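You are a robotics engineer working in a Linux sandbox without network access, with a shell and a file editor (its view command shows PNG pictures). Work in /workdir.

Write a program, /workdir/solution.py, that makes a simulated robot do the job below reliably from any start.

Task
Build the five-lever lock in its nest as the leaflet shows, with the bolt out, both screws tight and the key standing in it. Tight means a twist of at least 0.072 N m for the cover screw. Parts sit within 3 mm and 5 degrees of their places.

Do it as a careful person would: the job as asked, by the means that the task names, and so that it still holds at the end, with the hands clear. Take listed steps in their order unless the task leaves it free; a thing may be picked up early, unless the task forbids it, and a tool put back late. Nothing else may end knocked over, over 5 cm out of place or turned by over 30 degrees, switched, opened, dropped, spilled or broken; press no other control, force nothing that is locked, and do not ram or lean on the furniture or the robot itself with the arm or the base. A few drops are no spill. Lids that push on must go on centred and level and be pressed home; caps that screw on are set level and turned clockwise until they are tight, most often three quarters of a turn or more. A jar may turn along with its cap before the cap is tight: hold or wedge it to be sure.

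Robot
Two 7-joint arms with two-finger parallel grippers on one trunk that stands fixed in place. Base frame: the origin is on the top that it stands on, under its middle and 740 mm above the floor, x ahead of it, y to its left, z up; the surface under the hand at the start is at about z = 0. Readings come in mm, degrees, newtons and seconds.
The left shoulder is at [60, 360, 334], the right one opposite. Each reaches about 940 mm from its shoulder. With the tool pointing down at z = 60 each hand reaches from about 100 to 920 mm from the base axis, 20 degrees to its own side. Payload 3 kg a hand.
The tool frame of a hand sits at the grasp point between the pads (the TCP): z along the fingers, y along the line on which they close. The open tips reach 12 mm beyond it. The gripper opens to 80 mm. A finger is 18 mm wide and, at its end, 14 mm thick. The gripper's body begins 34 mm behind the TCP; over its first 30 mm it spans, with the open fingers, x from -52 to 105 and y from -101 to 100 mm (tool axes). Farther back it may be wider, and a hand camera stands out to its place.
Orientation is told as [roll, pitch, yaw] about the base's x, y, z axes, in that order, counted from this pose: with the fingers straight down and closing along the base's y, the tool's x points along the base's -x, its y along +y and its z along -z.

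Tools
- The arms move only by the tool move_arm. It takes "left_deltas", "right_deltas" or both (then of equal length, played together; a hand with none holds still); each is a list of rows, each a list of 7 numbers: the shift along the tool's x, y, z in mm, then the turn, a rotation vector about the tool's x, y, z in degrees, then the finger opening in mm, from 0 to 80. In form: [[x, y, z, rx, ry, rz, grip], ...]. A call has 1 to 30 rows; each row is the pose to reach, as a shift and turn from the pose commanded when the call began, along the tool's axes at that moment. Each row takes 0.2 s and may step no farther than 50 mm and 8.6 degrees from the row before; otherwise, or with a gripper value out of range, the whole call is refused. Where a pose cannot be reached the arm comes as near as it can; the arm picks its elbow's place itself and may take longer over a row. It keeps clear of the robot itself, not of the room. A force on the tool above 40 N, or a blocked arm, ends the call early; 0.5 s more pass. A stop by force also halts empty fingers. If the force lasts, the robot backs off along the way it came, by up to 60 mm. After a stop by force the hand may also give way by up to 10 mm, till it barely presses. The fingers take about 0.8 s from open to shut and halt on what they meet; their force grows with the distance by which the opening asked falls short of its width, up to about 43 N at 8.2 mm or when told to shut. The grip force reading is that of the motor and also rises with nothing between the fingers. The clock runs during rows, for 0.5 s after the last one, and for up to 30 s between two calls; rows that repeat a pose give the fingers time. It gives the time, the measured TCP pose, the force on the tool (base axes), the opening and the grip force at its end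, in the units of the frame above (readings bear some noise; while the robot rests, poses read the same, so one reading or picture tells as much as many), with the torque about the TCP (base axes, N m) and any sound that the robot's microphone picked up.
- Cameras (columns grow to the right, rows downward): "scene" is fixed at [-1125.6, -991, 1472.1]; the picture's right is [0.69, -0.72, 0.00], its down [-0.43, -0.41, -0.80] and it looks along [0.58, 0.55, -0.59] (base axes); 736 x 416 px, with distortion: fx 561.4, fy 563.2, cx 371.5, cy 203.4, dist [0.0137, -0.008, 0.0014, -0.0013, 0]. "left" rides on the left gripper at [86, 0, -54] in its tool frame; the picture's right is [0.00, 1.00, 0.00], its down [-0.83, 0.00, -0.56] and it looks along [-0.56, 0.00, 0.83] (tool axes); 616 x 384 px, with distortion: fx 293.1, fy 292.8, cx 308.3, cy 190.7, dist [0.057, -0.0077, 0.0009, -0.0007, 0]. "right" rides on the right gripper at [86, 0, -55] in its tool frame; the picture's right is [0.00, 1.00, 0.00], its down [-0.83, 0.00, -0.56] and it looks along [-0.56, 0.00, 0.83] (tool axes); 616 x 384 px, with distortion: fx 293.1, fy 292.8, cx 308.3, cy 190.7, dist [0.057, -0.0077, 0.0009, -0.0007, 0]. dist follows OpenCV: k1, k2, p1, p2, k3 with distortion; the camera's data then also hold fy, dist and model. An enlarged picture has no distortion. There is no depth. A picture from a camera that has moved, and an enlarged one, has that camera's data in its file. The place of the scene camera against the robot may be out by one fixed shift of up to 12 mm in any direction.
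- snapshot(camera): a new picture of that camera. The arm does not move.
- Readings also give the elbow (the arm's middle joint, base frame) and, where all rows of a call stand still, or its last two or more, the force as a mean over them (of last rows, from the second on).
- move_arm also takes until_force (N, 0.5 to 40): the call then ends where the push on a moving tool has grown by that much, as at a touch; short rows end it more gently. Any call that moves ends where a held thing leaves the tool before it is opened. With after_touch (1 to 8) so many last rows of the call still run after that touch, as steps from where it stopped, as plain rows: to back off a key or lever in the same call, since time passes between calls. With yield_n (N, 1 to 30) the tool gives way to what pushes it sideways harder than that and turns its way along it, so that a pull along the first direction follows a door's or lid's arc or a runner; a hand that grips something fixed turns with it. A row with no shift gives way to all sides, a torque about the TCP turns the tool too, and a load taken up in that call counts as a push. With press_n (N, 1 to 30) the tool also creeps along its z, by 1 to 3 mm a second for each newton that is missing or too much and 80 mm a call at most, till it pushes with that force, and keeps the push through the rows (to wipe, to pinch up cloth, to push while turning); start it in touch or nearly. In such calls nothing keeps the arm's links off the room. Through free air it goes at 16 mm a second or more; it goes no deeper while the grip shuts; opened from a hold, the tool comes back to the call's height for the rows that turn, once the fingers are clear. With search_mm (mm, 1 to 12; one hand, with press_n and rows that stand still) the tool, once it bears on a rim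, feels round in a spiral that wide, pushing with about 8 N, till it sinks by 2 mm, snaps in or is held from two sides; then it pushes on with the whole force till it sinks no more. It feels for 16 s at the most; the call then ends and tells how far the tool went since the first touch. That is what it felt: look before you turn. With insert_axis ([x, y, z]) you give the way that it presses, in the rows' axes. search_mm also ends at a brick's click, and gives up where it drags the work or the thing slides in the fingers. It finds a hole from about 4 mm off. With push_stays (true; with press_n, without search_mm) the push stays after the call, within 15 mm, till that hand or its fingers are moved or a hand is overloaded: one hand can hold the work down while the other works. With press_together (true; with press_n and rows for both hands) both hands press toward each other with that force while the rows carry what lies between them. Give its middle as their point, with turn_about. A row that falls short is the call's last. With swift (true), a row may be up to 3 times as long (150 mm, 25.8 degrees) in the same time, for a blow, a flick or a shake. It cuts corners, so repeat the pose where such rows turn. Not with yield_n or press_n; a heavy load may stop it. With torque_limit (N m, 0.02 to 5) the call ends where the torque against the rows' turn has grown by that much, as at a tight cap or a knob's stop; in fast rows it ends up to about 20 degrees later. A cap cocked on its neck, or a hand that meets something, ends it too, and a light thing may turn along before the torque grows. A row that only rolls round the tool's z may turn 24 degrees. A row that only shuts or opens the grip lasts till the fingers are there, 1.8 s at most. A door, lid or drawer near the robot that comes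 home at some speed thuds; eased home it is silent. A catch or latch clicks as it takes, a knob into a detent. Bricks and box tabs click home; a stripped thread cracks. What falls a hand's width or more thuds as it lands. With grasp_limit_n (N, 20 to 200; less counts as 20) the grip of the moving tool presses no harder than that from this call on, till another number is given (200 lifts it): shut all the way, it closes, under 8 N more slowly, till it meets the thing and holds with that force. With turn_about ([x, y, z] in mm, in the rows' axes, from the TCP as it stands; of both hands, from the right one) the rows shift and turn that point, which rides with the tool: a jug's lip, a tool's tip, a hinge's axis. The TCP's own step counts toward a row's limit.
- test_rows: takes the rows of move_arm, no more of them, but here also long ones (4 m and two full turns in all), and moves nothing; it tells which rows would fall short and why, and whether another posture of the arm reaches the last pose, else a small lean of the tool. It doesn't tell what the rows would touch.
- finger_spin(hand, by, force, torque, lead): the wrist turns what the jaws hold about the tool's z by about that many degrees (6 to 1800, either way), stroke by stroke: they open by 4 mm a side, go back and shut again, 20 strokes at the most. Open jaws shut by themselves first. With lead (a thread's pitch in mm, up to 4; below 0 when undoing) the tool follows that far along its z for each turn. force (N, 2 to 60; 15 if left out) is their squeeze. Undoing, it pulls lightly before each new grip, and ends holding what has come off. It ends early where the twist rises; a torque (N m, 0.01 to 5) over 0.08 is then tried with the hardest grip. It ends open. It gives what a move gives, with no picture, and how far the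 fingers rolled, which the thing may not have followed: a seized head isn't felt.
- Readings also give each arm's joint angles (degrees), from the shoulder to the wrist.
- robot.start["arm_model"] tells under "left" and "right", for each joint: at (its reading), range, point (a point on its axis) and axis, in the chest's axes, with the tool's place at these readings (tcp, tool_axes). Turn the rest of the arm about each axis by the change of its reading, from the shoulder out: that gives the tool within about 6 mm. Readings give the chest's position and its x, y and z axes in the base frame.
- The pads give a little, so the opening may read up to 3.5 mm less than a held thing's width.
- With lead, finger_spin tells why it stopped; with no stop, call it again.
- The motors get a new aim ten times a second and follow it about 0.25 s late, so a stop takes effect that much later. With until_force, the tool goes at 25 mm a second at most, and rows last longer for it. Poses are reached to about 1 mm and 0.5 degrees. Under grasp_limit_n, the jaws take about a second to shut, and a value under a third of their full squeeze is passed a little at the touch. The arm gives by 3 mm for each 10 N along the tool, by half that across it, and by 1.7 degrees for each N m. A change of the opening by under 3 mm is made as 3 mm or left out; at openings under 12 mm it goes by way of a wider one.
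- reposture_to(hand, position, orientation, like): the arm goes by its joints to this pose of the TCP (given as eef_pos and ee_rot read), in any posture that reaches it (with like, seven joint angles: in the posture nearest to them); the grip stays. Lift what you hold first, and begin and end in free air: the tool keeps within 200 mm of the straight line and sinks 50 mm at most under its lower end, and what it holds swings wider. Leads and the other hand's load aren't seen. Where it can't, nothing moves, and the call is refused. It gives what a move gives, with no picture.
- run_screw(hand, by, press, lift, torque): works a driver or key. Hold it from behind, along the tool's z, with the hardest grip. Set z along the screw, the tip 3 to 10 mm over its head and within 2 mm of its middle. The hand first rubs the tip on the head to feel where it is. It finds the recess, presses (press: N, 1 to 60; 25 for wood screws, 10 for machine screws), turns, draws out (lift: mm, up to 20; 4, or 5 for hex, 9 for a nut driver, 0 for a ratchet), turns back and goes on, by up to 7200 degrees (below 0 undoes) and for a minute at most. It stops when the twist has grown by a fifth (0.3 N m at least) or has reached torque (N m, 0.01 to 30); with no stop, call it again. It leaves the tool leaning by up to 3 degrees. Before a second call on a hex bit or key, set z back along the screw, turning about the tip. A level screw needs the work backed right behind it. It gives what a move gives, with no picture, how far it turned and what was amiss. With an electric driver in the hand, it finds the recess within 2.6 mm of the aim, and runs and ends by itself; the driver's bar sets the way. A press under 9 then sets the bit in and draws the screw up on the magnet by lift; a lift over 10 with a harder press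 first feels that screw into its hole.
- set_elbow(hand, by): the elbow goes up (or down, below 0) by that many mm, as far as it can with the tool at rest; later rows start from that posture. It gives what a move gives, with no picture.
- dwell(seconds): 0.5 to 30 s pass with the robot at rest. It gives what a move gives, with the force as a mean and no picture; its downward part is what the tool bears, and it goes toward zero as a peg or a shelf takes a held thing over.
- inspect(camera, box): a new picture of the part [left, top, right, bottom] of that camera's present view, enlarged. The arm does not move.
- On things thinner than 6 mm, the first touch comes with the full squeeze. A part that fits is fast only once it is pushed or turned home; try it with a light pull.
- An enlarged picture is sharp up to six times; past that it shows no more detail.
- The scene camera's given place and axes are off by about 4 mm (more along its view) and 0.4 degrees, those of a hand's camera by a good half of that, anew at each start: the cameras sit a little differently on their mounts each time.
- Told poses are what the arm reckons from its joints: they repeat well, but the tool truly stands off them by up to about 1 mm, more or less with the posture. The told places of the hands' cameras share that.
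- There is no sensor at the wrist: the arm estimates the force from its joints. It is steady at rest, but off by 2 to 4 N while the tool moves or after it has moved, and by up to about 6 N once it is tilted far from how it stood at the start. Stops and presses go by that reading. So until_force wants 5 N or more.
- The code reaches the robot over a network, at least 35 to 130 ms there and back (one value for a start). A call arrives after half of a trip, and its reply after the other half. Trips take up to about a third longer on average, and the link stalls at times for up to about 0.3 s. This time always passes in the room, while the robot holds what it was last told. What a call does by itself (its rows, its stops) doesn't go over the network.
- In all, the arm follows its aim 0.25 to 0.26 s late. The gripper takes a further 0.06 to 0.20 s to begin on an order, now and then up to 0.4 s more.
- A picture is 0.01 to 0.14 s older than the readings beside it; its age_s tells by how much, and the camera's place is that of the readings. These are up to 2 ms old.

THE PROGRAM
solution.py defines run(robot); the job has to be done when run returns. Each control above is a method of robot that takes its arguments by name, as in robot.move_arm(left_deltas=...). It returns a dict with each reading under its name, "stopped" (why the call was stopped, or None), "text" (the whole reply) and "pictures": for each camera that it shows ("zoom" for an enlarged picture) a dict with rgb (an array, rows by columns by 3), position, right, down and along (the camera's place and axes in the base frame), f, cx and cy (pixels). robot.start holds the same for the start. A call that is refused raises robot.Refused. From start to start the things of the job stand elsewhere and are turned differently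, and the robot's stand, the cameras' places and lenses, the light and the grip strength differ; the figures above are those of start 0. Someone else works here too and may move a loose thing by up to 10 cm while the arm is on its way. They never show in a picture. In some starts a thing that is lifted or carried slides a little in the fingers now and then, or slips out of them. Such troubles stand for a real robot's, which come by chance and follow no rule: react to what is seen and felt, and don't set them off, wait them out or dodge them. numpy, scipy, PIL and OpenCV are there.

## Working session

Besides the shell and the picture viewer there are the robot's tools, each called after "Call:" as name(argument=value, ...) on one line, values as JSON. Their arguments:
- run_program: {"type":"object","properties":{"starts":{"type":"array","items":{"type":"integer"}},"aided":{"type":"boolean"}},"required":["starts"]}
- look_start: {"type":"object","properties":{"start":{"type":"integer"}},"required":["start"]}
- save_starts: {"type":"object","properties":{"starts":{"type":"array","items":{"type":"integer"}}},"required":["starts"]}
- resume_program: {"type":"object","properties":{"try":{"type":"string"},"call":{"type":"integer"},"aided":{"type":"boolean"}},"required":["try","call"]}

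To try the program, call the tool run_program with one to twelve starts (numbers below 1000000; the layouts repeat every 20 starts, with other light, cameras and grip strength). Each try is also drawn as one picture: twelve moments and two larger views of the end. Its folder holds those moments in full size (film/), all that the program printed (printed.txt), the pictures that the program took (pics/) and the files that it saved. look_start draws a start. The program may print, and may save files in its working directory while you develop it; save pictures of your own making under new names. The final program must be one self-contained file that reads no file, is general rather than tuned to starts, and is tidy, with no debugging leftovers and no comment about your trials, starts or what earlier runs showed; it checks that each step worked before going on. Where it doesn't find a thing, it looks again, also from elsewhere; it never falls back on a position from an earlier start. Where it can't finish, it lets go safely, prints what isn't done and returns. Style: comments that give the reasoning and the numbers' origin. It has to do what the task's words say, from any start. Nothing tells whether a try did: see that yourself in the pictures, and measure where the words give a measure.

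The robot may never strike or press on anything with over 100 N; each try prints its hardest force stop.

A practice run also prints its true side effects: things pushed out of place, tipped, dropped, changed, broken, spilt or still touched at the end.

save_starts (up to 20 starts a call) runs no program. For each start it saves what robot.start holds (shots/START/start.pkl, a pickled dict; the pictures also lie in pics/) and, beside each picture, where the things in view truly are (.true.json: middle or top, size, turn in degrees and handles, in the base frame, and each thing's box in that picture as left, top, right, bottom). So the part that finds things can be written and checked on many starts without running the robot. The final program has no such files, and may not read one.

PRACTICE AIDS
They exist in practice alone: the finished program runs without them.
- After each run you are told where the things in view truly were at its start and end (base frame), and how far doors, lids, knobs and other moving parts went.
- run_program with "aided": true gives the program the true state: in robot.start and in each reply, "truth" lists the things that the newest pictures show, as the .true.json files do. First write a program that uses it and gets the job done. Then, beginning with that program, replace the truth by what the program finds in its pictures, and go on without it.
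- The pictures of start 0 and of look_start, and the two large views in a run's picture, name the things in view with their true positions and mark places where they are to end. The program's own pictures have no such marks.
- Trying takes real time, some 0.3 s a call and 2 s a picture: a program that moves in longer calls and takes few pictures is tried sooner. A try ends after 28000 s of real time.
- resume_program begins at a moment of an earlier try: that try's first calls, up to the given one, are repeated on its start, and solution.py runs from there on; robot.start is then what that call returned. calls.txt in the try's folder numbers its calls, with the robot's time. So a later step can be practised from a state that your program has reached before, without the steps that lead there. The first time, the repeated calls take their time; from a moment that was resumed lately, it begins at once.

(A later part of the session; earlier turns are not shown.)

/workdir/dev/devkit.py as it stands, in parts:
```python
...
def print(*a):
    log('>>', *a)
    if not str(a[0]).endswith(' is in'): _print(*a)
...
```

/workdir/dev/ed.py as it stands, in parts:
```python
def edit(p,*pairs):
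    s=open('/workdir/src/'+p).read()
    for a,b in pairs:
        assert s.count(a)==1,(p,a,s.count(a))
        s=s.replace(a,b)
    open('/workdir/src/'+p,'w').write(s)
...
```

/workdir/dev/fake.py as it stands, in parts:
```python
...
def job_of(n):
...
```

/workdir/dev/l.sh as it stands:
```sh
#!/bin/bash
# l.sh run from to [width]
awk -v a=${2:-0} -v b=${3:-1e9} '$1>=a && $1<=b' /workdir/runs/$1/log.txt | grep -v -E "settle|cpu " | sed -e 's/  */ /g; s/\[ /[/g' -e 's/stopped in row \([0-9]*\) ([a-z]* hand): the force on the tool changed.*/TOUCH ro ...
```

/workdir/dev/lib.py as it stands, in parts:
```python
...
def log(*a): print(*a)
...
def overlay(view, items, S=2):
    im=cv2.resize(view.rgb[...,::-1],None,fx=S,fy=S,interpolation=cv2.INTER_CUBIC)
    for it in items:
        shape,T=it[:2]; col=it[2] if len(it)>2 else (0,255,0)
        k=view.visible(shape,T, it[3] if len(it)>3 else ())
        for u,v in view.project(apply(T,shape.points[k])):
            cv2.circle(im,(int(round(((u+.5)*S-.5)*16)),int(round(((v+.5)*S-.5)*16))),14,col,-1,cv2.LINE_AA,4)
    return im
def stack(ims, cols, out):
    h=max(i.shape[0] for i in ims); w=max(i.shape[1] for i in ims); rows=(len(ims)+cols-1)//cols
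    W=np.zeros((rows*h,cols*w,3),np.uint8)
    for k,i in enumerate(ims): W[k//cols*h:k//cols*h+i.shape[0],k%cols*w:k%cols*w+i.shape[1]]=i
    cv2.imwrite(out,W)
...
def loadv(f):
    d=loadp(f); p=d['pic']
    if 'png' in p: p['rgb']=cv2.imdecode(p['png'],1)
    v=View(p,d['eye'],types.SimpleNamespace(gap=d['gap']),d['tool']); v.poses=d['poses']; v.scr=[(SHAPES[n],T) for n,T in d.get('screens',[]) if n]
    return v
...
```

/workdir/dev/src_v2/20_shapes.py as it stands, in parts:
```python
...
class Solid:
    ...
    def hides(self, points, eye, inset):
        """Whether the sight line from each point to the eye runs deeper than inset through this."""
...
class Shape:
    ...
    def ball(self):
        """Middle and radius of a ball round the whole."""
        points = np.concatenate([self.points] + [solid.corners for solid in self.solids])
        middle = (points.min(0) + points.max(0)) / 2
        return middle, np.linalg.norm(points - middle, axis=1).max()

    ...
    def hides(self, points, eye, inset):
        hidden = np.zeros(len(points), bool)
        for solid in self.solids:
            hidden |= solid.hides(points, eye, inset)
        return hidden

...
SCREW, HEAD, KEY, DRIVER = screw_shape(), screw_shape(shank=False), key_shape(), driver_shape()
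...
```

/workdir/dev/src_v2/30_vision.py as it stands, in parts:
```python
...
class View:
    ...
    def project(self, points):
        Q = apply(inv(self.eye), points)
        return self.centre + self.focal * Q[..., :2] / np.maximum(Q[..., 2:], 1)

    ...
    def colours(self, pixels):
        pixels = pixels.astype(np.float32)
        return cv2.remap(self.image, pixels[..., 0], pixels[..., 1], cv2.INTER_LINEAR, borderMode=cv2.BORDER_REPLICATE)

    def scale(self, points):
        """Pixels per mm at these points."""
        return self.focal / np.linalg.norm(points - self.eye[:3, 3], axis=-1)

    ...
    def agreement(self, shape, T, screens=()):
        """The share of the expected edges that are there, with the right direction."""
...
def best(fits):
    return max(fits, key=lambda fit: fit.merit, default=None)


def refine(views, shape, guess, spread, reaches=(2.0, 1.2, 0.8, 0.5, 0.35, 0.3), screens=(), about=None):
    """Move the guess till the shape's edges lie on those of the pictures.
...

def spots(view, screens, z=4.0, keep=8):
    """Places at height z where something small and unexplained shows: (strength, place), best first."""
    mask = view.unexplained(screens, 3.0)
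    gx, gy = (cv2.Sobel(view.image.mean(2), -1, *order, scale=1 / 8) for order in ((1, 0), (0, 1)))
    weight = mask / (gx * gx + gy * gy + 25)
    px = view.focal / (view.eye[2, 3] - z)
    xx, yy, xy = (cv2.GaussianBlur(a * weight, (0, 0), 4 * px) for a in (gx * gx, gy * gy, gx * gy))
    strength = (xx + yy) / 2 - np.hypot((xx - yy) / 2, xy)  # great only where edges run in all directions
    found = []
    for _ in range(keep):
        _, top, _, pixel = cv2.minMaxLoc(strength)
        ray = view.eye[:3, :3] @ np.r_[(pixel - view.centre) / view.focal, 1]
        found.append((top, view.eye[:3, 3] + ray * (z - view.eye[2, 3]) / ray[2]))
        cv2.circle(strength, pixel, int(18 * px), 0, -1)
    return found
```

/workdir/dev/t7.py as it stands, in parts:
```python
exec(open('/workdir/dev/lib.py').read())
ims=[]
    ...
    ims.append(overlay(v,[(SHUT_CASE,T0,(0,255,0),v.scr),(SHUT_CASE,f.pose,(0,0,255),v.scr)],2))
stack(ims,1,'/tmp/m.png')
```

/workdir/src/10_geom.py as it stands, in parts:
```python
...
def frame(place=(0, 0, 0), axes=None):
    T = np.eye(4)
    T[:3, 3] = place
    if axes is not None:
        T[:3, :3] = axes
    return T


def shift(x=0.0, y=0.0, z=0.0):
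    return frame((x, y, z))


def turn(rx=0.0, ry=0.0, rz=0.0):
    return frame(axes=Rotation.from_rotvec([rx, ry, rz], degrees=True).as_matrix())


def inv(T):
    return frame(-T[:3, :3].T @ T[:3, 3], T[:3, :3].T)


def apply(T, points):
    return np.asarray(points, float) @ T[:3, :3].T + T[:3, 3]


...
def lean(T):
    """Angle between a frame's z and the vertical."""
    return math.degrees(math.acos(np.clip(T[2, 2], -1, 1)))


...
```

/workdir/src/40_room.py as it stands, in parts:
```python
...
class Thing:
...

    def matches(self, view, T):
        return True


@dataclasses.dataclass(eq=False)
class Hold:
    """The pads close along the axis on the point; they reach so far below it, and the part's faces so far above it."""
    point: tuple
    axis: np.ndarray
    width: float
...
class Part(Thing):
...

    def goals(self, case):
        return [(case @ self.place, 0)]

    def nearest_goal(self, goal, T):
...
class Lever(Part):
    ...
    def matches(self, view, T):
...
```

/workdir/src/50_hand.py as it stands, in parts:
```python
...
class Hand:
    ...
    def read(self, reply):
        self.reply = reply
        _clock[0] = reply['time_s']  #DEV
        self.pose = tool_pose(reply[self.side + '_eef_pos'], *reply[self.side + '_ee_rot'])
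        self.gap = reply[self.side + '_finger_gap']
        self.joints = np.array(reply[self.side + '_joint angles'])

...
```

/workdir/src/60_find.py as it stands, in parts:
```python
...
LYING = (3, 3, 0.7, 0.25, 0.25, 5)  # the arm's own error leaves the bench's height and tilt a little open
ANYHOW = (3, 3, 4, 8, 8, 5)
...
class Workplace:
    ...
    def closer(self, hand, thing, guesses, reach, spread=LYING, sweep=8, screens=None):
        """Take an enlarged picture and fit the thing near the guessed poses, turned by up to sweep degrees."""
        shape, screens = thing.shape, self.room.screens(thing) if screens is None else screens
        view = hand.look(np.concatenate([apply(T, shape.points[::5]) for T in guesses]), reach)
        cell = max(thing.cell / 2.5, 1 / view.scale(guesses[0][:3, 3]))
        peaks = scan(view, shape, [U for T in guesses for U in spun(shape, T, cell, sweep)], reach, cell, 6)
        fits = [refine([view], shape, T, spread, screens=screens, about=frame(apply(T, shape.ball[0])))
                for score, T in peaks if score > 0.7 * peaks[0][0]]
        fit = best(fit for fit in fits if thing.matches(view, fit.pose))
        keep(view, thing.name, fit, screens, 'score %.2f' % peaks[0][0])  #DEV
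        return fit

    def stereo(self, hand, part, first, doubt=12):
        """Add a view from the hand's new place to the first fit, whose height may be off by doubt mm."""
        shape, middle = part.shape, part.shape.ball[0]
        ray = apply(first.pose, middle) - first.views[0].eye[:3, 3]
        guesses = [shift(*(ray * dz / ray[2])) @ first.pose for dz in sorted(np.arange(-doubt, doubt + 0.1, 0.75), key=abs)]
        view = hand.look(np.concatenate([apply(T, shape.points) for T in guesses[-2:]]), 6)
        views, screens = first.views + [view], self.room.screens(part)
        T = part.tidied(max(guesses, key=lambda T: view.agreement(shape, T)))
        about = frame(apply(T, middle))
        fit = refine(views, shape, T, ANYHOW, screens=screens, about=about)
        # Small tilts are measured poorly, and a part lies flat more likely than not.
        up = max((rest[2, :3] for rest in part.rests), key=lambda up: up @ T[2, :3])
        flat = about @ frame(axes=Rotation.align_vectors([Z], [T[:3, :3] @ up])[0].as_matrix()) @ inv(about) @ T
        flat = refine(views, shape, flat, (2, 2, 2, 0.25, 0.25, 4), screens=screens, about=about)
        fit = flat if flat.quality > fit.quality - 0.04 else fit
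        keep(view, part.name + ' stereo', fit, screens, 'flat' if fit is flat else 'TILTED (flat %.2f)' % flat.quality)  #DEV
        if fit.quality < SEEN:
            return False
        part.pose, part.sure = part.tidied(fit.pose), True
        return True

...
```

```bash
cd /workdir; for s in 22 43 47 49 51 54 57 58; do echo == $s; dev/l.sh 043_start$s 0 999 150 | grep -E "limber|awkward|foretold|spots|screw_|>>|no plan|test"; done
```

```text
== 22
 10.1 spots 0.30(379,-333) 0.27(274,-404)
 10.1 004_screw_1 q 0.57 [378.35 -333.69 4.49 64.25 56.6 -80.74] score 0.39
 10.1 spots 0.27(274,-404)
 10.1 005_screw_2 q 0.71 [273.88 -402.83 4.45 62.73 57.62 -78.85] score 0.43
 10.1 no plan
 10.1 no plan
 49.4 limber right 2.5 -> 1.3 [-42. 11. -3. 162. 46. 56. 6.] [-20. 12. -24. 161. 50. 59. 4.] wanted [-19. 12. -25. 161. 50. 59. 4.]
 50.4 test right  row 7, 8, 9, 23, 24, 25 (row 7: joint 4 at its end; short by 1.0 mm and 14.0 degrees; no clear posture reaches the last pose from he
 50.4 test right  row 7, 8, 9 (row 7: joint 4 at its end; short by 1.0 mm and 14.0 degrees)
 50.4 no plan
== 43
 9.3 spots 0.32(208,103) 0.16(20,52) 0.28(297,-66)
 9.3 004_screw_1 q 0.49 [209.26 101.86 4.49 -23.92 74.34 30.08] score 0.28
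 9.3 spots 0.16(20,52) 0.28(297,-66)
 9.3 005_screw_2 q 0.51 [296.14 -65.18 4.43 12.88 76.24 -16.19] score 0.36
 9.3 no plan
 9.3 no plan
 34.7 limber right 1.2 -> 0.2 [19. -18. -1. 127. 10. 104. 18.] [-10. -20. 25. 126. 15. 106. 10.] wanted [-11. -20. 25. 126. 15. 106. 10.]
 55.2 limber right 1.2 -> 0.9 [-0. 29. 29. 134. 26. 58. 28.] [4. 28. 26. 134. 28. 59. 27.] wanted [4. 28. 25. 133. 28. 59. 27.]
 59.2 limber right 4.4 -> 1.5 [6. 29. 28. 138. 32. 53. 26.] [34. 26. 2. 137. 45. 61. 16.] wanted [36. 26. -0. 137. 45. 61. 17.]
 66.2 awkward right 1.2 [-13. 24. 56. 154. 14. 28. -130.]
 69.6 limber right 1.0 -> 0.2 [-12. 28. 49. 149. 8. 30. -132.] [16. 19. 26. 148. 32. 34. -148.] wanted [17. 19. 25. 148. 33. 35. -149.]
== 47
 10.9 spots 0.28(289,-3) 0.32(421,-590) 0.32(305,-559) 0.32(407,-575) 0.29(408,-89) 0.28(309,-580) 0.28(424,-561)
 10.9 004_screw_1 q 0.37 [409.13 -596.95 4.47 -94.2 28.39 118.35] score 0.27
 10.9 spots 0.28(289,-3) 0.32(305,-559) 0.32(407,-575) 0.31(422,-589) 0.29(408,-89) 0.28(309,-580) 0.28(424,-561)
 10.9 005_screw_2 q 0.43 [306.89 -559.56 4.51 107.43 8.72 -134.99] score 0.30
 35.3 test right  row 8, 9, 10, 11, 12, 13 (row 8: joint 5 at its end; short by 17.0 mm and 5.0 degrees)
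 35.3 test right  row 8, 9, 10, 11 (row 8: joint 5 at its end; short by 17.0 mm and 5.0 degrees; no clear posture reaches the last pose from here; it 
 35.3 test right  row 11 (row 11: joint 5 at its end; short by 15.0 mm and 0.0 degrees)
 35.3 test right  row 11 (row 11: joint 5 at its end; short by 15.0 mm and 0.0 degrees; no clear posture reaches the last pose from here; it does with
 39.6 limber right 4.2 -> 2.9 [23. -18. -5. 126. 9. 104. 19.] [-10. -20. 24. 126. 15. 106. 10.] wanted [-10. -20. 25. 126. 15. 106. 10.]
 46.0 foretold [-35. 13. 5. 152. -173. 25. -5.] [-90. 23. 51. 153. -162. 29. -33.]
 46.0 awkward right 12.6 [-90. 23. 51. 153. -162. 29. -33.]
 47.2 no plan
 49.0 limber right 10.5 -> 5.4 [-98. 32. 51. 149. -164. 29. -43.] [-98. 32. 51. 149. -164. 29. -43.] wanted [-64. 20. 25. 147. -174. 25. -15.]
 56.0 no plan
 56.0 awkward right 8.2 [-79. 33. 49. 141. -56. 33. 18.]
 59.3 foretold [-87. 25. 17. 162. -64. -25. -19.] [-121. 40. 47. 149. -128. -3. 37.]
 59.3 awkward right 13.5 [-121. 40. 47. 149. -128. -3. 37.]
 60.3 awkward right 11.6 [-129. 45. 49. 154. -135. 3. 37.]
== 49
 10.2 spots 0.27(382,66) 0.32(304,-560) 0.32(420,-590) 0.30(309,-579) 0.29(407,-572) 0.28(271,-298) 0.28(422,-561)
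 10.2 004_screw_1 q 0.42 [305.88 -559.65 4.51 106.75 9.89 -134.14] score 0.33
 10.2 spots 0.27(382,66) 0.32(420,-590) 0.29(309,-579) 0.29(407,-572) 0.28(271,-298) 0.28(422,-561) 0.25(324,-569)
 10.2 005_screw_2 q 0.37 [408.02 -596.94 4.48 -97.24 24.32 122.27] score 0.29
 10.2 no plan
 38.1 limber right 14.3 -> 1.8 [15. -18. 2. 126. 10. 104. 17.] [-45. -33. 52. 125. 24. 112. -4.] wanted [-42. -31. 50. 125. 22. 111. -2.]
 44.2 limber right 1.7 -> 0.3 [-43. 9. 3. 158. 105. 23. -154.] [-16. 10. -24. 158. 106. 27. -152.] wanted [-15. 10. -25. 158. 106. 27. -152.]
 48.9 test right  row 8, 9, 10, 11, 12, 13 (row 8: joint 5 at its end; short by 4.0 mm and 7.0 degrees)
 48.9 test right  row 8, 9, 10, 11 (row 8: joint 5 at its end; short by 4.0 mm and 7.0 degrees; no clear posture reaches the last pose from here; it d
 52.6 limber right 20.7 -> 4.8 [18. 14. -31. 164. 32. 11. -45.] [-26. 11. -0. 165. -14. 10. -12.] wanted [-26. 11. 0. 165. -15. 9. -11.]
 60.7 foretold [-31. 12. 1. 155. -183. 33. 1.] [-125. 55. 65. 158. -164. 40. -75.]
 60.7 awkward right 19.9 [-125. 55. 65. 158. -164. 40. -75.]
 61.9 no plan
 61.9 awkward right 23.4 [-128. 64. 61. 152. -164. 38. -86.]
== 51
 11.2 spots 0.30(164,-100) 0.29(291,-143)
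 11.2 004_screw_1 q 0.53 [162.45 -100.6 4.47 -24.65 74.18 30.99] score 0.32
 11.2 spots 0.29(291,-143)
 11.2 005_screw_2 q 0.47 [292.14 -142.23 4.5 104.96 12.83 -131.97] score 0.28
 46.6 limber right 3.7 -> 0.2 [30. 26. 24. 136. 5. 68. 16.] [79. 26. -22. 135. 24. 72. -0.] wanted [82. 26. -25. 135. 25. 73. -2.]
 47.8 no plan
 55.9 limber right 6.9 -> 0.5 [94. 13. -13. 160. 26. 13. 11.] [45. 14. 25. 160. -17. 12. 42.] wanted [45. 14. 25. 160. -17. 12. 42.]
 72.8 limber left 4.2 -> 0.7 [58. 34. 23. 119. -69. 58. -34.] [100. 33. -22. 122. -46. 40. -46.] wanted [103. 34. -25. 122. -44. 40. -47.]
 74.0 no plan
== 54
 10.2 spots 0.14(22,50) 0.12(22,-49) 0.31(341,-215) 0.25(418,-213)
 10.2 004_screw_1 q 0.38 [344.75 -216.12 4.5 -72.13 50.75 90.64] score 0.28
 10.2 spots 0.14(22,50) 0.12(22,-49) 0.25(418,-213)
 10.2 005_screw_2 q 0.53 [417.11 -211.85 4.47 19.77 75.2 -24.84] score 0.43
 45.5 limber right 2.6 -> 1.3 [29. 20. 23. 146. -55. 65. -10.] [77. 19. -22. 148. -42. 54. -19.] wanted [79. 20. -25. 148. -41. 53. -20.]
 50.0 limber right 4.2 -> 0.2 [74. 21. -26. 152. -48. 48. -17.] [20. 21. 24. 149. -63. 62. -8.] wanted [19. 21. 25. 150. -63. 62. -8.]
 71.3 no plan
 71.3 no plan
== 57
 9.1 spots 0.15(20,266) 0.27(194,-168) 0.27(180,-361) 0.13(20,-266)
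 9.1 004_screw_1 q 0.50 [194.61 -167.72 4.46 37.91 70.22 -47.66] score 0.35
 9.1 spots 0.15(20,266) 0.14(21,50) 0.12(21,-48) 0.27(180,-361) 0.13(20,-266)
 9.1 005_screw_2 q 0.43 [184.04 -360.54 4.49 -95.37 26.84 119.88] score 0.34
 31.6 limber right 0.7 -> 0.2 [9. -19. 8. 126. 12. 105. 16.] [-10. -20. 24. 126. 15. 106. 10.] wanted [-11. -21. 25. 126. 15. 106. 10.]
 40.5 limber left 2.9 -> 1.6 [46. 53. 31. 90. -8. 91. 25.] [46. 53. 31. 90. -8. 91. 25.] wanted [72. 48. 0. 90. 12. 91. 10.]
 41.6 test left  row 2, 3, 4, 5, 6, 7, 8, 9, 10, 11, 12, 13, 14, 15, 16, 17, 18, 19, 20, 21, 22 (row 2: the arm would meet the other arm; short by 1.0
 41.6 test left  row 2, 3, 4, 5, 6, 7, 8, 9, 10, 11, 12, 13 (row 2: the arm would meet the other arm; short by 1.0 mm and 3.0 degrees)
 41.6 no plan
 41.6 limber left 0.6 -> 0.0 [50. 60. 30. 78. -10. 95. 24.] [50. 60. 30. 78. -10. 95. 24.] wanted [71. 55. 0. 78. 11. 96. 11.]
 48.5 no plan
 48.5 no plan
== 58
 9.2 spots 0.25(182,33) 0.31(236,-410)
 9.2 004_screw_1 q 0.75 [233.33 -409.52 4.49 47.26 66.32 -59.43] score 0.48
 9.2 spots 0.25(182,33)
 9.2 005_screw_2 q 0.53 [184.26 35.3 4.53 79.84 43.99 -100.41] score 0.37
 45.6 awkward right 1.0 [-12. 14. -28. 158. 33. 62. -0.]
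 47.0 test right  row 5, 6, 7, 8, 9, 10, 11, 12, 13, 14, 15, 16, 17, 18, 19, 20, 21, 22, 23 (row 5: the arm would meet the robot's body; short by 1.0 
 47.0 test right  row 5, 6, 7, 8, 9, 10, 11, 12, 13 (row 5: the arm would meet the robot's body; short by 1.0 mm and 5.0 degrees)
 47.0 no plan
 72.5 no plan
 76.2 limber right 1.4 -> 0.1 [53. 18. 20. 155. -158. 45. -11.] [74. 17. 2. 154. -158. 42. -5.] wanted [76. 17. 0. 155. -159. 42. -4.]
```

```bash
cd /workdir; export OPENBLAS_NUM_THREADS=1; ls runs/043*/*first*.pkl | wc -l; cat > dev/t8.py <<'EOF'
exec(open('/workdir/dev/lib.py').read())
fs=sorted(glob.glob('/workdir/runs/043*/*first*.pkl')+glob.glob('/workdir/runs/043*/*_screw_*.pkl'))
ims=[]
for f in fs:
    v=loadv(f); T=v.poses[0][1]; c=v.project(apply(T,SCREW.ball[0])); s=v.scale(T[:3,3]); r=int(14*s)
    S=2
    im=cv2.resize(v.rgb[...,::-1],None,fx=S,fy=S,interpolation=cv2.INTER_CUBIC)
    im=cv2.getRectSubPix(im,(2*r*S,2*r*S),tuple((c+.5)*S)); im=cv2.resize(im,(200,200),interpolation=cv2.INTER_AREA)
    cv2.putText(im,f.split('start')[1][:-4],(2,12),0,0.4,(0,255,255)); ims.append(im)
stack(ims,9,'/tmp/m.png')
EOF
python3 dev/t8.py
```

```text
30
```

View /tmp/m.png

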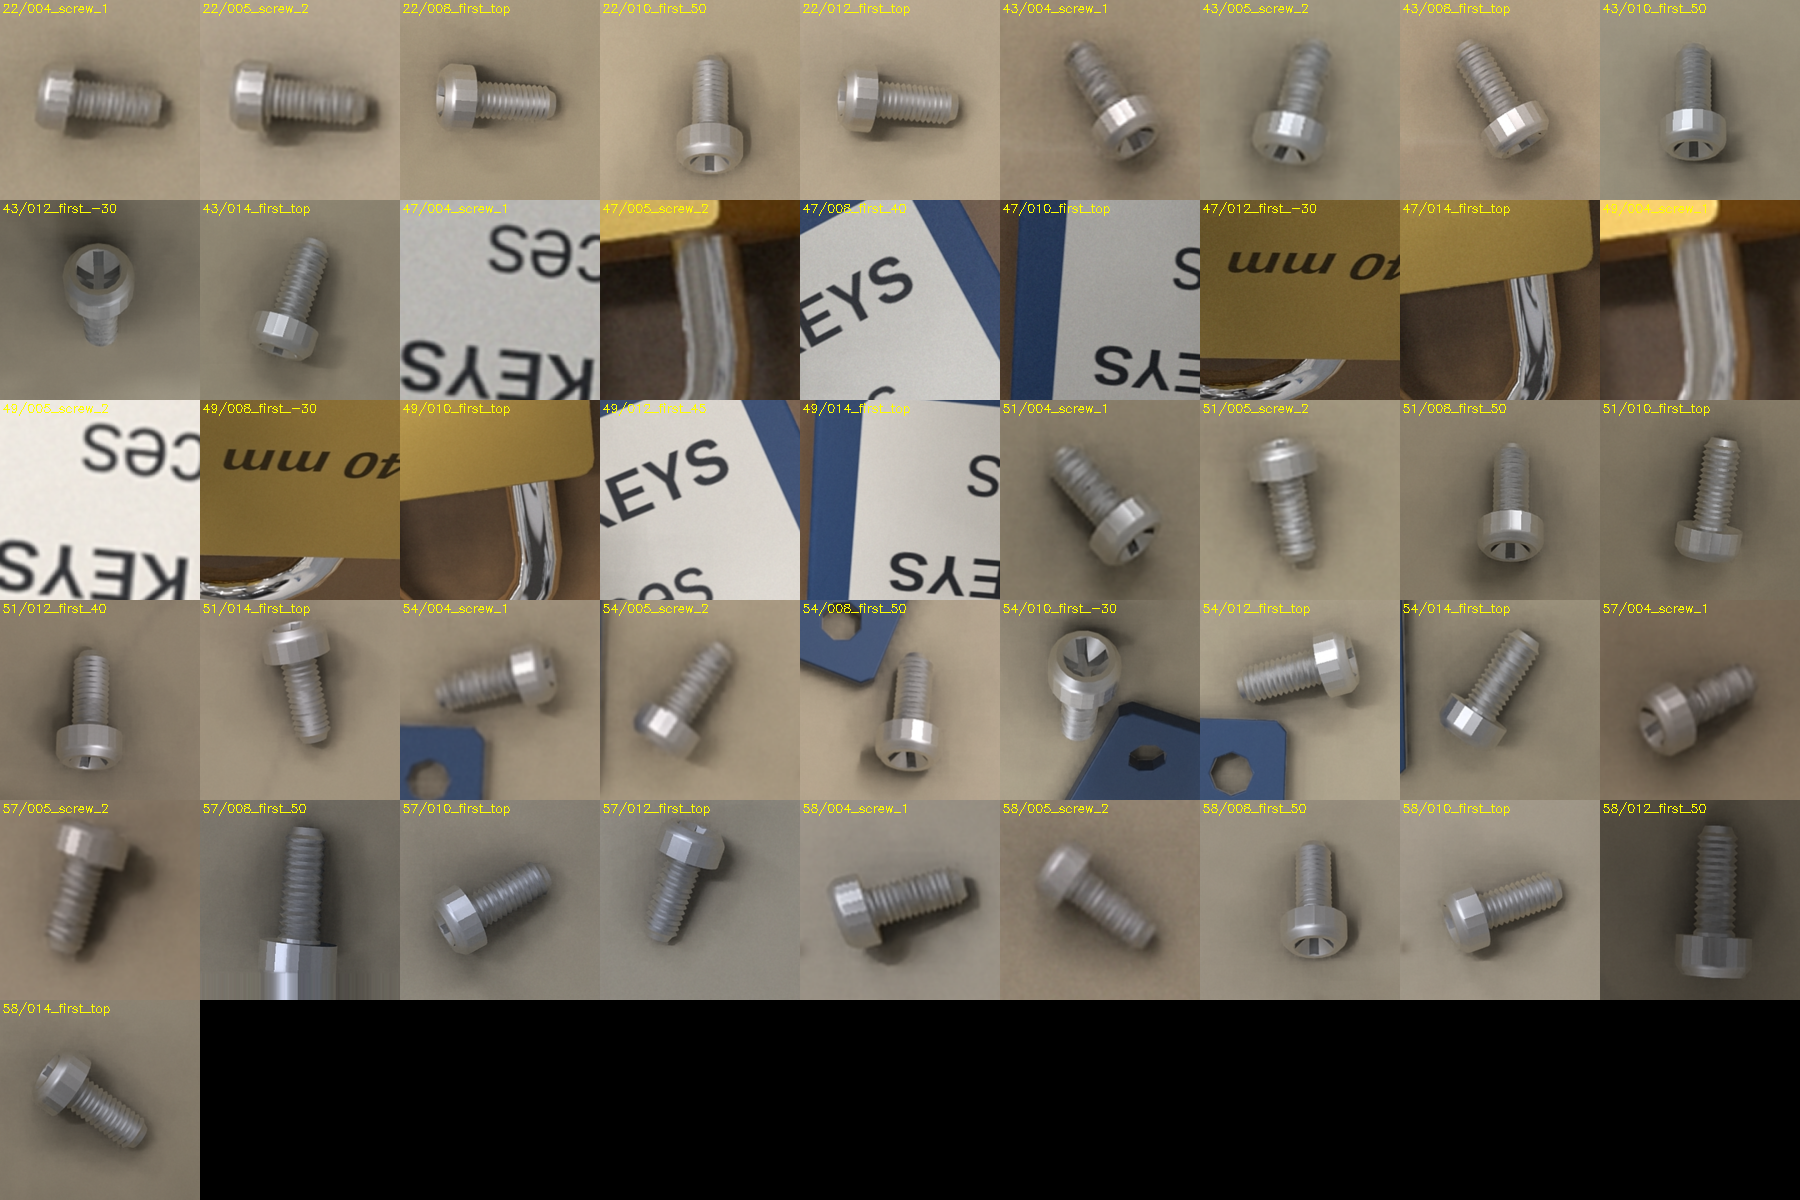

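```bash
cd /workdir; export OPENBLAS_NUM_THREADS=1; cat > dev/t8.py <<'EOF'
exec(open('/workdir/dev/lib.py').read())
fs=[f for f in sorted(glob.glob('/workdir/runs/043*/*first*.pkl')+glob.glob('/workdir/runs/043*/*_screw_*.pkl')) if 'start47' not in f and 'start49' not in f]
ims=[]
for f in fs:
    v=loadv(f); T=v.poses[0][1]; c=v.project(apply(T,SCREW.ball[0])); s=v.scale(T[:3,3]); r=int(14*s)
    im=cv2.getRectSubPix(v.rgb,(2*r,2*r),tuple(c)).astype(np.float32)
    im=cv2.GaussianBlur(im,(0,0),max(0.6,0.12*s))
    L=np.log(im+6); L-=L.mean(2,keepdims=True)
    d=np.linalg.norm(L-np.median(L.reshape(-1,3),0),axis=2)
    im=cv2.resize(np.clip(d*900,0,255).astype(np.uint8),(200,200),interpolation=cv2.INTER_CUBIC); im=cv2.cvtColor(im,8)
    cv2.putText(im,f.split('start')[1][:-4],(2,12),0,0.4,(0,255,255)); ims.append(im)
stack(ims,9,'/tmp/m.png')
EOF
python3 dev/t8.py
```

```text
(no output)
```

View /tmp/m.png

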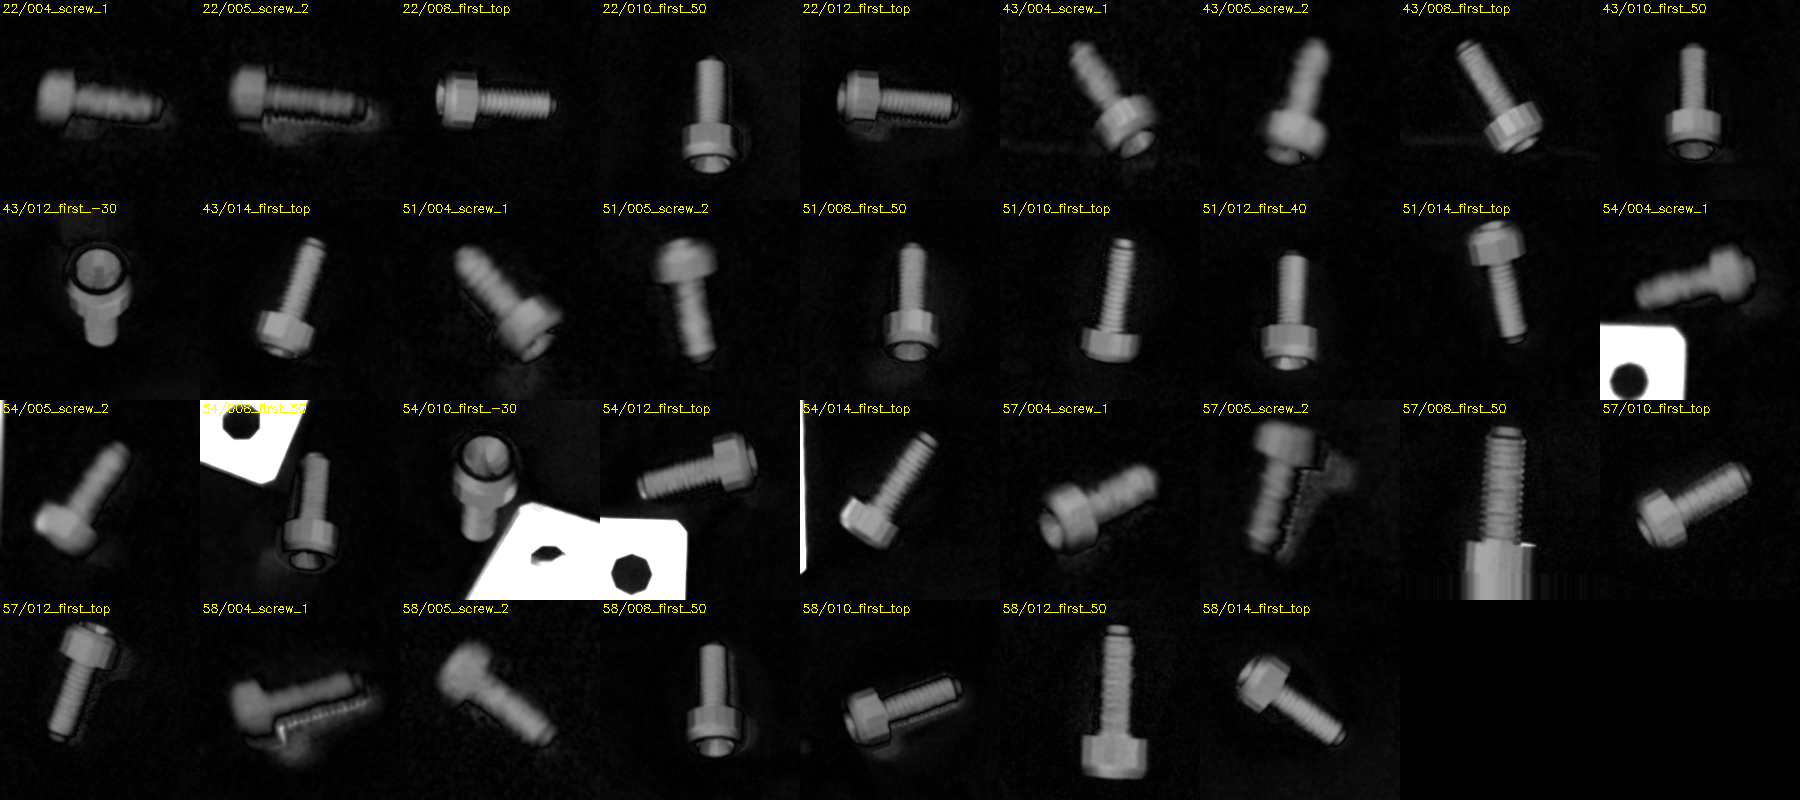

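```bash
cd /workdir; export OPENBLAS_NUM_THREADS=1; cat > /tmp/e.py <<'EOF'
exec(open('dev/ed.py').read())
edit('30_vision.py',('''def spots(view,''','''def hue_match(view, shape, T, reach=0.0):
    """Slide a pose by up to reach mm till it covers a patch whose hue differs from the ground; return (score, pose).

    This is for bright steel: its rim mirrors the bench, and its shadow has sharper edges than it has itself.
    """
    eye, middle, cell = view.eye[:3, 3], apply(T, shape.ball[0]), 0.35
    sight = (middle - eye) / np.linalg.norm(middle - eye)
    across = np.linalg.svd(sight[None])[2][1:]
    n, r = round((shape.ball[1] + 2) / cell), round(reach / cell)
    grid = middle + cell * np.dstack(np.mgrid[-n - r:n + r + 1, -n - r:n + r + 1]) @ across
    hue = np.log(cv2.GaussianBlur(view.colours(view.project(grid)), (0, 0), 0.7) + 6)
    hue -= hue.mean(2, keepdims=True)
    inner = np.s_[r:r + 2 * n + 1, r:r + 2 * n + 1]
    behind = apply(inv(T), eye + 1.5 * (grid[inner].reshape(-1, 3) - eye))
    body = np.uint8(shape.hides(behind, apply(inv(T), eye), -0.1)).reshape(2 * n + 1, -1)
    inside, outside = (cell * cv2.distanceTransform(mask, cv2.DIST_L2, 3) for mask in (body, 1 - body))
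    core, halo = inside > 1, (outside > 0) & (outside < 2)
    ground = np.median(hue[inner][halo], 0)
    contrast = np.linalg.norm(hue[inner][core] - ground, axis=1)
    grey = np.median(hue[inner][core][contrast >= np.median(contrast)], 0)
    alike = np.exp(-(np.linalg.norm(hue - grey, axis=2) / max(0.6 * np.linalg.norm(grey - ground), 0.07)) ** 4)
    scores = cv2.matchTemplate(np.float32(alike), np.float32(core / core.sum() - halo / halo.sum()), cv2.TM_CCORR)
    _, score, _, (v, u) = cv2.minMaxLoc(scores)
    ray = middle + cell * np.array([u - r, v - r]) @ across - eye
    return score, shift(*(eye + ray * (middle - eye)[2] / ray[2] - middle)) @ T


def spots(view,'''))
edit('40_room.py',('''    def matches(self, view, T):
        return True
''','''    def matches(self, view, T):
        return True

    def likeness(self, view, T):
        return view.agreement(self.shape, T)

    def fit(self, views, T, spread, screens):
        return refine(views, self.shape, T, spread, screens=screens, about=frame(apply(T, self.shape.ball[0])))
'''),
('''    def goals(self, case):
        return [(case @ self.place @ turn(rz=a), 0) for a in range(0, 360, 30)]
''','''    def likeness(self, view, T):
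        return view.agreement(SCREW, T) + 2 * hue_match(view, SCREW, T)[0]

    def fit(self, views, T, spread, screens):
        """By its edges, or by its hue and then only the nearest edges, whichever fits better."""
        fits = [super().fit(views, T, spread, screens)]
        if len(views) == 1:
            about = frame(apply(T, SCREW.ball[0]))
            turned = [about @ turn(rz=a + b) @ inv(about) @ T for a in (0, -5, 5, -10, 10) for b in (0, 180)]
            T = max((hue_match(views[0], SCREW, U, 3) for U in turned), key=lambda match: match[0])[1]
        fits.append(refine(views, SCREW, T, np.minimum(spread, (0.15, 0.15, 0.3, 3, 3, 1)), (0.5, 0.4, 0.3), screens,
                           frame(apply(T, SCREW.ball[0]))))
        for fit in fits:
            hue = np.mean([hue_match(view, SCREW, fit.pose)[0] for view in views])
            fit.edge, fit.hue = fit.quality, hue  #DEV
            fit.quality, fit.merit = max(fit.quality, (fit.quality + hue) / 2), fit.merit + 4 * hue
        return best(fits)

    def goals(self, case):
        return [(case @ self.place @ turn(rz=a), 0) for a in range(0, 360, 30)]
'''))
edit('60_find.py',('''        fits = [refine([view], shape, T, spread, screens=screens, about=frame(apply(T, shape.ball[0])))
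                for score, T in peaks if score > 0.7 * peaks[0][0]]
''','''        fits = [thing.fit([view], T, spread, screens) for score, T in peaks if score > 0.7 * peaks[0][0]]
'''),
('key=lambda T: view.agreement(shape, T)))','key=lambda T: part.likeness(view, T)))'),
('fit = refine(views, shape, T, ANYHOW, screens=screens, about=about)','fit = part.fit(views, T, ANYHOW, screens)'),
('flat = refine(views, shape, flat, (2, 2, 2, 0.25, 0.25, 4), screens=screens, about=about)','flat = part.fit(views, flat, (2, 2, 2, 0.25, 0.25, 4), screens)'))
EOF
python3 /tmp/e.py
cat > dev/t9.py <<'EOF'
exec(open('/workdir/dev/fake.py').read())
job=job_of(0); screw=job.screws[0]
class H:
    def __init__(s,v): s.v=v
    def look(s,*a): return s.v
job.room.screens=lambda *a: scr
fs=sorted(glob.glob('/workdir/runs/043*/*first*.pkl')+glob.glob('/workdir/runs/043*/*_screw_*.pkl'))
ims=[]
def tile(v,T,txt):
    c=v.project(apply(T,SCREW.ball[0])); s=v.scale(T[:3,3]); r=int(12*s); S=max(1,int(12/s+.5))
    im=cv2.getRectSubPix(overlay(v,[(SCREW,T)],S),(2*r*S,2*r*S),tuple((c+.5)*S)); im=cv2.resize(im,(200,200),interpolation=cv2.INTER_AREA)
    cv2.putText(im,txt,(2,12),0,0.4,(0,255,255)); ims.append(im)
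for f in fs:
    v=loadv(f); T=v.poses[0][1]; scr=v.scr; t=time.time(); name=f.split('start')[1][:-4]
    fit=job.closer(H(v),screw,[T],14 if 'first' in f else 9,(3,3,1.5,1.5,1.5,5) if 'first' in f else LYING,180)
    out='%-18s q %.2f e %.2f h %.2f %s %.1fs'%(name,fit.quality,fit.edge,fit.hue,apply(fit.pose,SCREW.ball[0]),time.time()-t)
    if 'start47' not in f and 'start49' not in f: tile(v,fit.pose,name)
    if 'first' in f:
        d,n=os.path.split(f); v2=loadv(glob.glob(d+'/%03d_second*.pkl'%(int(n[:3])+1))[0])
        got=[]; keep=lambda view,name,fit,scr,note='': got.append((fit,note))
        job.stereo(H(v2),screw,fit); fit,note=got[0]; keep=lambda *a: None
        out+='  stereo q %.2f e %.2f h %.2f %s lean %.0f %s'%(fit.quality,fit.edge,fit.hue,apply(fit.pose,SCREW.ball[0]),lean(fit.pose),note)
    print(out)
stack(ims,9,'/tmp/m.png')
EOF
python3 dev/t9.py
```

```text
22/004_screw_1     q 0.71 e 0.56 h 0.86 [ 378.98 -330.15    3.48] 0.5s
22/005_screw_2     q 0.74 e 0.70 h 0.79 [ 274.2  -399.06    3.54] 0.9s
22/008_first_top   q 0.75 e 0.67 h 0.82 [ 379.15 -330.31    3.2 ] 0.3s  stereo q 0.77 e 0.76 h 0.77 [ 378.95 -330.31    3.9 ] lean 77 flat
22/010_first_50    q 0.81 e 0.77 h 0.86 [ 275.51 -400.75    3.49] 0.7s  stereo q 0.80 e 0.74 h 0.85 [ 275.55 -400.81    3.23] lean 77 flat
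22/012_first_top   q 0.70 e 0.61 h 0.80 [ 274.38 -399.17    3.55] 1.1s  stereo q 0.72 e 0.67 h 0.77 [ 274.36 -399.17    4.22] lean 77 flat
43/004_screw_1     q 0.66 e 0.44 h 0.88 [205.45 100.58   3.41] 0.7s
43/005_screw_2     q 0.68 e 0.50 h 0.86 [292.38 -63.62   3.35] 0.5s
43/008_first_top   q 0.79 e 0.65 h 0.93 [205.51  98.94   3.58] 0.4s  stereo q 0.77 e 0.67 h 0.88 [205.48  98.96   3.39] lean 77 flat
43/010_first_50    q 0.78 e 0.76 h 0.81 [291.84 -64.66   3.38] 0.7s  stereo q 0.80 e 0.75 h 0.85 [292.33 -64.78   4.54] lean 77 flat
43/012_first_-30   q 0.82 e 0.82 h 0.78 [291.48 -63.49   3.5 ] 1.0s  stereo q 0.88 e 0.88 h 0.79 [292.13 -63.74   4.17] lean 77 flat
43/014_first_top   q 0.76 e 0.61 h 0.91 [292.07 -64.44   3.54] 0.9s  stereo q 0.75 e 0.62 h 0.87 [292.14 -64.45   3.35] lean 77 flat
47/004_screw_1     q 0.29 e 0.24 h 0.34 [ 423.54 -604.96    3.6 ] 1.4s
47/005_screw_2     q 0.50 e 0.26 h 0.73 [ 311.53 -558.23    3.63] 1.3s
47/008_first_40    q 0.45 e 0.41 h 0.48 [ 399.1 -603.3    3.5] 1.4s  stereo q 0.47 e 0.44 h 0.50 [ 397.89 -604.24   -1.12] lean 77 flat
47/010_first_top   q 0.48 e 0.43 h 0.52 [ 405.66 -600.74    3.52] 1.3s  stereo q 0.39 e 0.29 h 0.49 [ 402.2  -600.2    15.91] lean 77 flat
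47/012_first_-30   q 0.35 e 0.34 h 0.37 [ 311.25 -543.95    3.51] 1.1s  stereo q 0.38 e 0.38 h 0.34 [ 294.55 -556.3    15.44] lean 77 flat
47/014_first_top   q 0.58 e 0.58 h 0.48 [ 312.09 -569.34    3.3 ] 0.8s  stereo q 0.46 e 0.45 h 0.47 [ 312.53 -569.49    2.5 ] lean 77 flat
49/004_screw_1     q 0.48 e 0.23 h 0.72 [ 310.2  -558.5     3.71] 0.6s
49/005_screw_2     q 0.31 e 0.29 h 0.33 [ 422.38 -605.38    3.57] 1.0s
49/008_first_-30   q 0.35 e 0.32 h 0.37 [ 309.76 -544.7     3.56] 1.5s  stereo q 0.32 e 0.31 h 0.33 [ 294.12 -555.79   14.78] lean 77 flat
49/010_first_top   q 0.57 e 0.57 h 0.49 [ 312.1  -569.09    2.99] 1.4s  stereo q 0.45 e 0.45 h 0.46 [ 311.41 -568.85    4.56] lean 77 flat
49/012_first_45    q 0.42 e 0.31 h 0.52 [ 423.67 -602.8     3.62] 1.1s  stereo q 0.40 e 0.31 h 0.48 [ 423.37 -600.31   15.31] lean 77 flat
49/014_first_top   q 0.35 e 0.29 h 0.40 [ 400.04 -598.39    3.58] 1.3s  stereo q 0.35 e 0.29 h 0.40 [ 397.37 -598.39   14.08] lean 77 flat
51/004_screw_1     q 0.71 e 0.55 h 0.87 [ 159.19 -102.69    3.37] 0.6s
51/005_screw_2     q 0.72 e 0.52 h 0.91 [ 296.07 -142.7     3.55] 0.9s
51/008_first_50    q 0.79 e 0.77 h 0.81 [ 158.38 -101.66    3.49] 0.2s  stereo q 0.80 e 0.75 h 0.86 [ 158.35 -101.67    3.31] lean 77 flat
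51/010_first_top   q 0.80 e 0.74 h 0.86 [ 158.04 -101.37    3.16] 0.5s  stereo q 0.77 e 0.70 h 0.84 [ 157.87 -101.59    3.71] lean 77 flat
51/012_first_40    q 0.82 e 0.75 h 0.88 [ 294.38 -140.36    3.61] 0.2s  stereo q 0.79 e 0.72 h 0.87 [ 294.24 -140.38    4.73] lean 77 flat
51/014_first_top   q 0.74 e 0.58 h 0.89 [ 293.64 -140.89    3.57] 0.2s  stereo q 0.74 e 0.62 h 0.86 [ 293.61 -140.9     4.51] lean 77 flat
54/004_screw_1     q 0.64 e 0.41 h 0.88 [ 343.48 -220.62    3.61] 1.3s
54/005_screw_2     q 0.69 e 0.43 h 0.94 [ 413.12 -211.65    3.65] 0.7s
54/008_first_50    q 0.70 e 0.63 h 0.78 [ 343.99 -219.03    3.73] 1.5s  stereo q 0.77 e 0.71 h 0.83 [ 344.03 -219.12    3.09] lean 77 flat
54/010_first_-30   q 0.82 e 0.82 h 0.71 [ 343.46 -219.92    3.72] 1.1s  stereo q 0.86 e 0.86 h 0.77 [ 343.23 -219.32    4.4 ] lean 77 flat
54/012_first_top   q 0.73 e 0.57 h 0.89 [ 342.28 -220.28    3.6 ] 1.2s  stereo q 0.74 e 0.66 h 0.82 [ 342.2  -220.21    3.65] lean 77 flat
54/014_first_top   q 0.76 e 0.63 h 0.89 [ 412.12 -210.63    3.37] 0.9s  stereo q 0.62 e 0.48 h 0.77 [ 411.62 -210.63    4.84] lean 77 flat
57/004_screw_1     q 0.69 e 0.48 h 0.90 [ 192.67 -164.25    3.44] 0.8s
57/005_screw_2     q 0.56 e 0.35 h 0.77 [ 185.38 -365.72    3.56] 1.0s
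57/008_first_50    q 0.79 e 0.76 h 0.83 [ 192.73 -164.74    4.28] 0.9s  stereo q 0.82 e 0.75 h 0.90 [ 192.67 -164.63    4.84] lean 77 flat
57/010_first_top   q 0.81 e 0.68 h 0.94 [ 192.67 -165.24    2.84] 0.9s  stereo q 0.81 e 0.67 h 0.94 [ 192.76 -165.25    4.96] lean 77 flat
57/012_first_top   q 0.73 e 0.59 h 0.88 [ 185.16 -365.85    3.62] 0.8s  stereo q 0.75 e 0.65 h 0.85 [ 185.09 -365.78    5.65] lean 77 flat
58/004_screw_1     q 0.73 e 0.73 h 0.71 [ 232.06 -405.95    3.61] 0.3s
58/005_screw_2     q 0.74 e 0.52 h 0.96 [186.27  38.56   3.74] 0.9s
58/008_first_50    q 0.82 e 0.80 h 0.84 [ 233.73 -404.62    3.47] 0.6s  stereo q 0.75 e 0.67 h 0.83 [ 233.77 -404.87    3.91] lean 77 flat
58/010_first_top   q 0.71 e 0.59 h 0.83 [ 232.79 -405.39    3.58] 0.5s  stereo q 0.69 e 0.59 h 0.79 [ 232.68 -405.35    3.46] lean 77 flat
58/012_first_50    q 0.86 e 0.75 h 0.98 [187.92  37.4    3.58] 0.4s  stereo q 0.84 e 0.72 h 0.97 [187.92  37.42   3.47] lean 77 flat
58/014_first_top   q 0.76 e 0.60 h 0.92 [186.98  37.72   3.59] 1.1s  stereo q 0.77 e 0.65 h 0.88 [186.93  37.68   3.5 ] lean 77 flat
```

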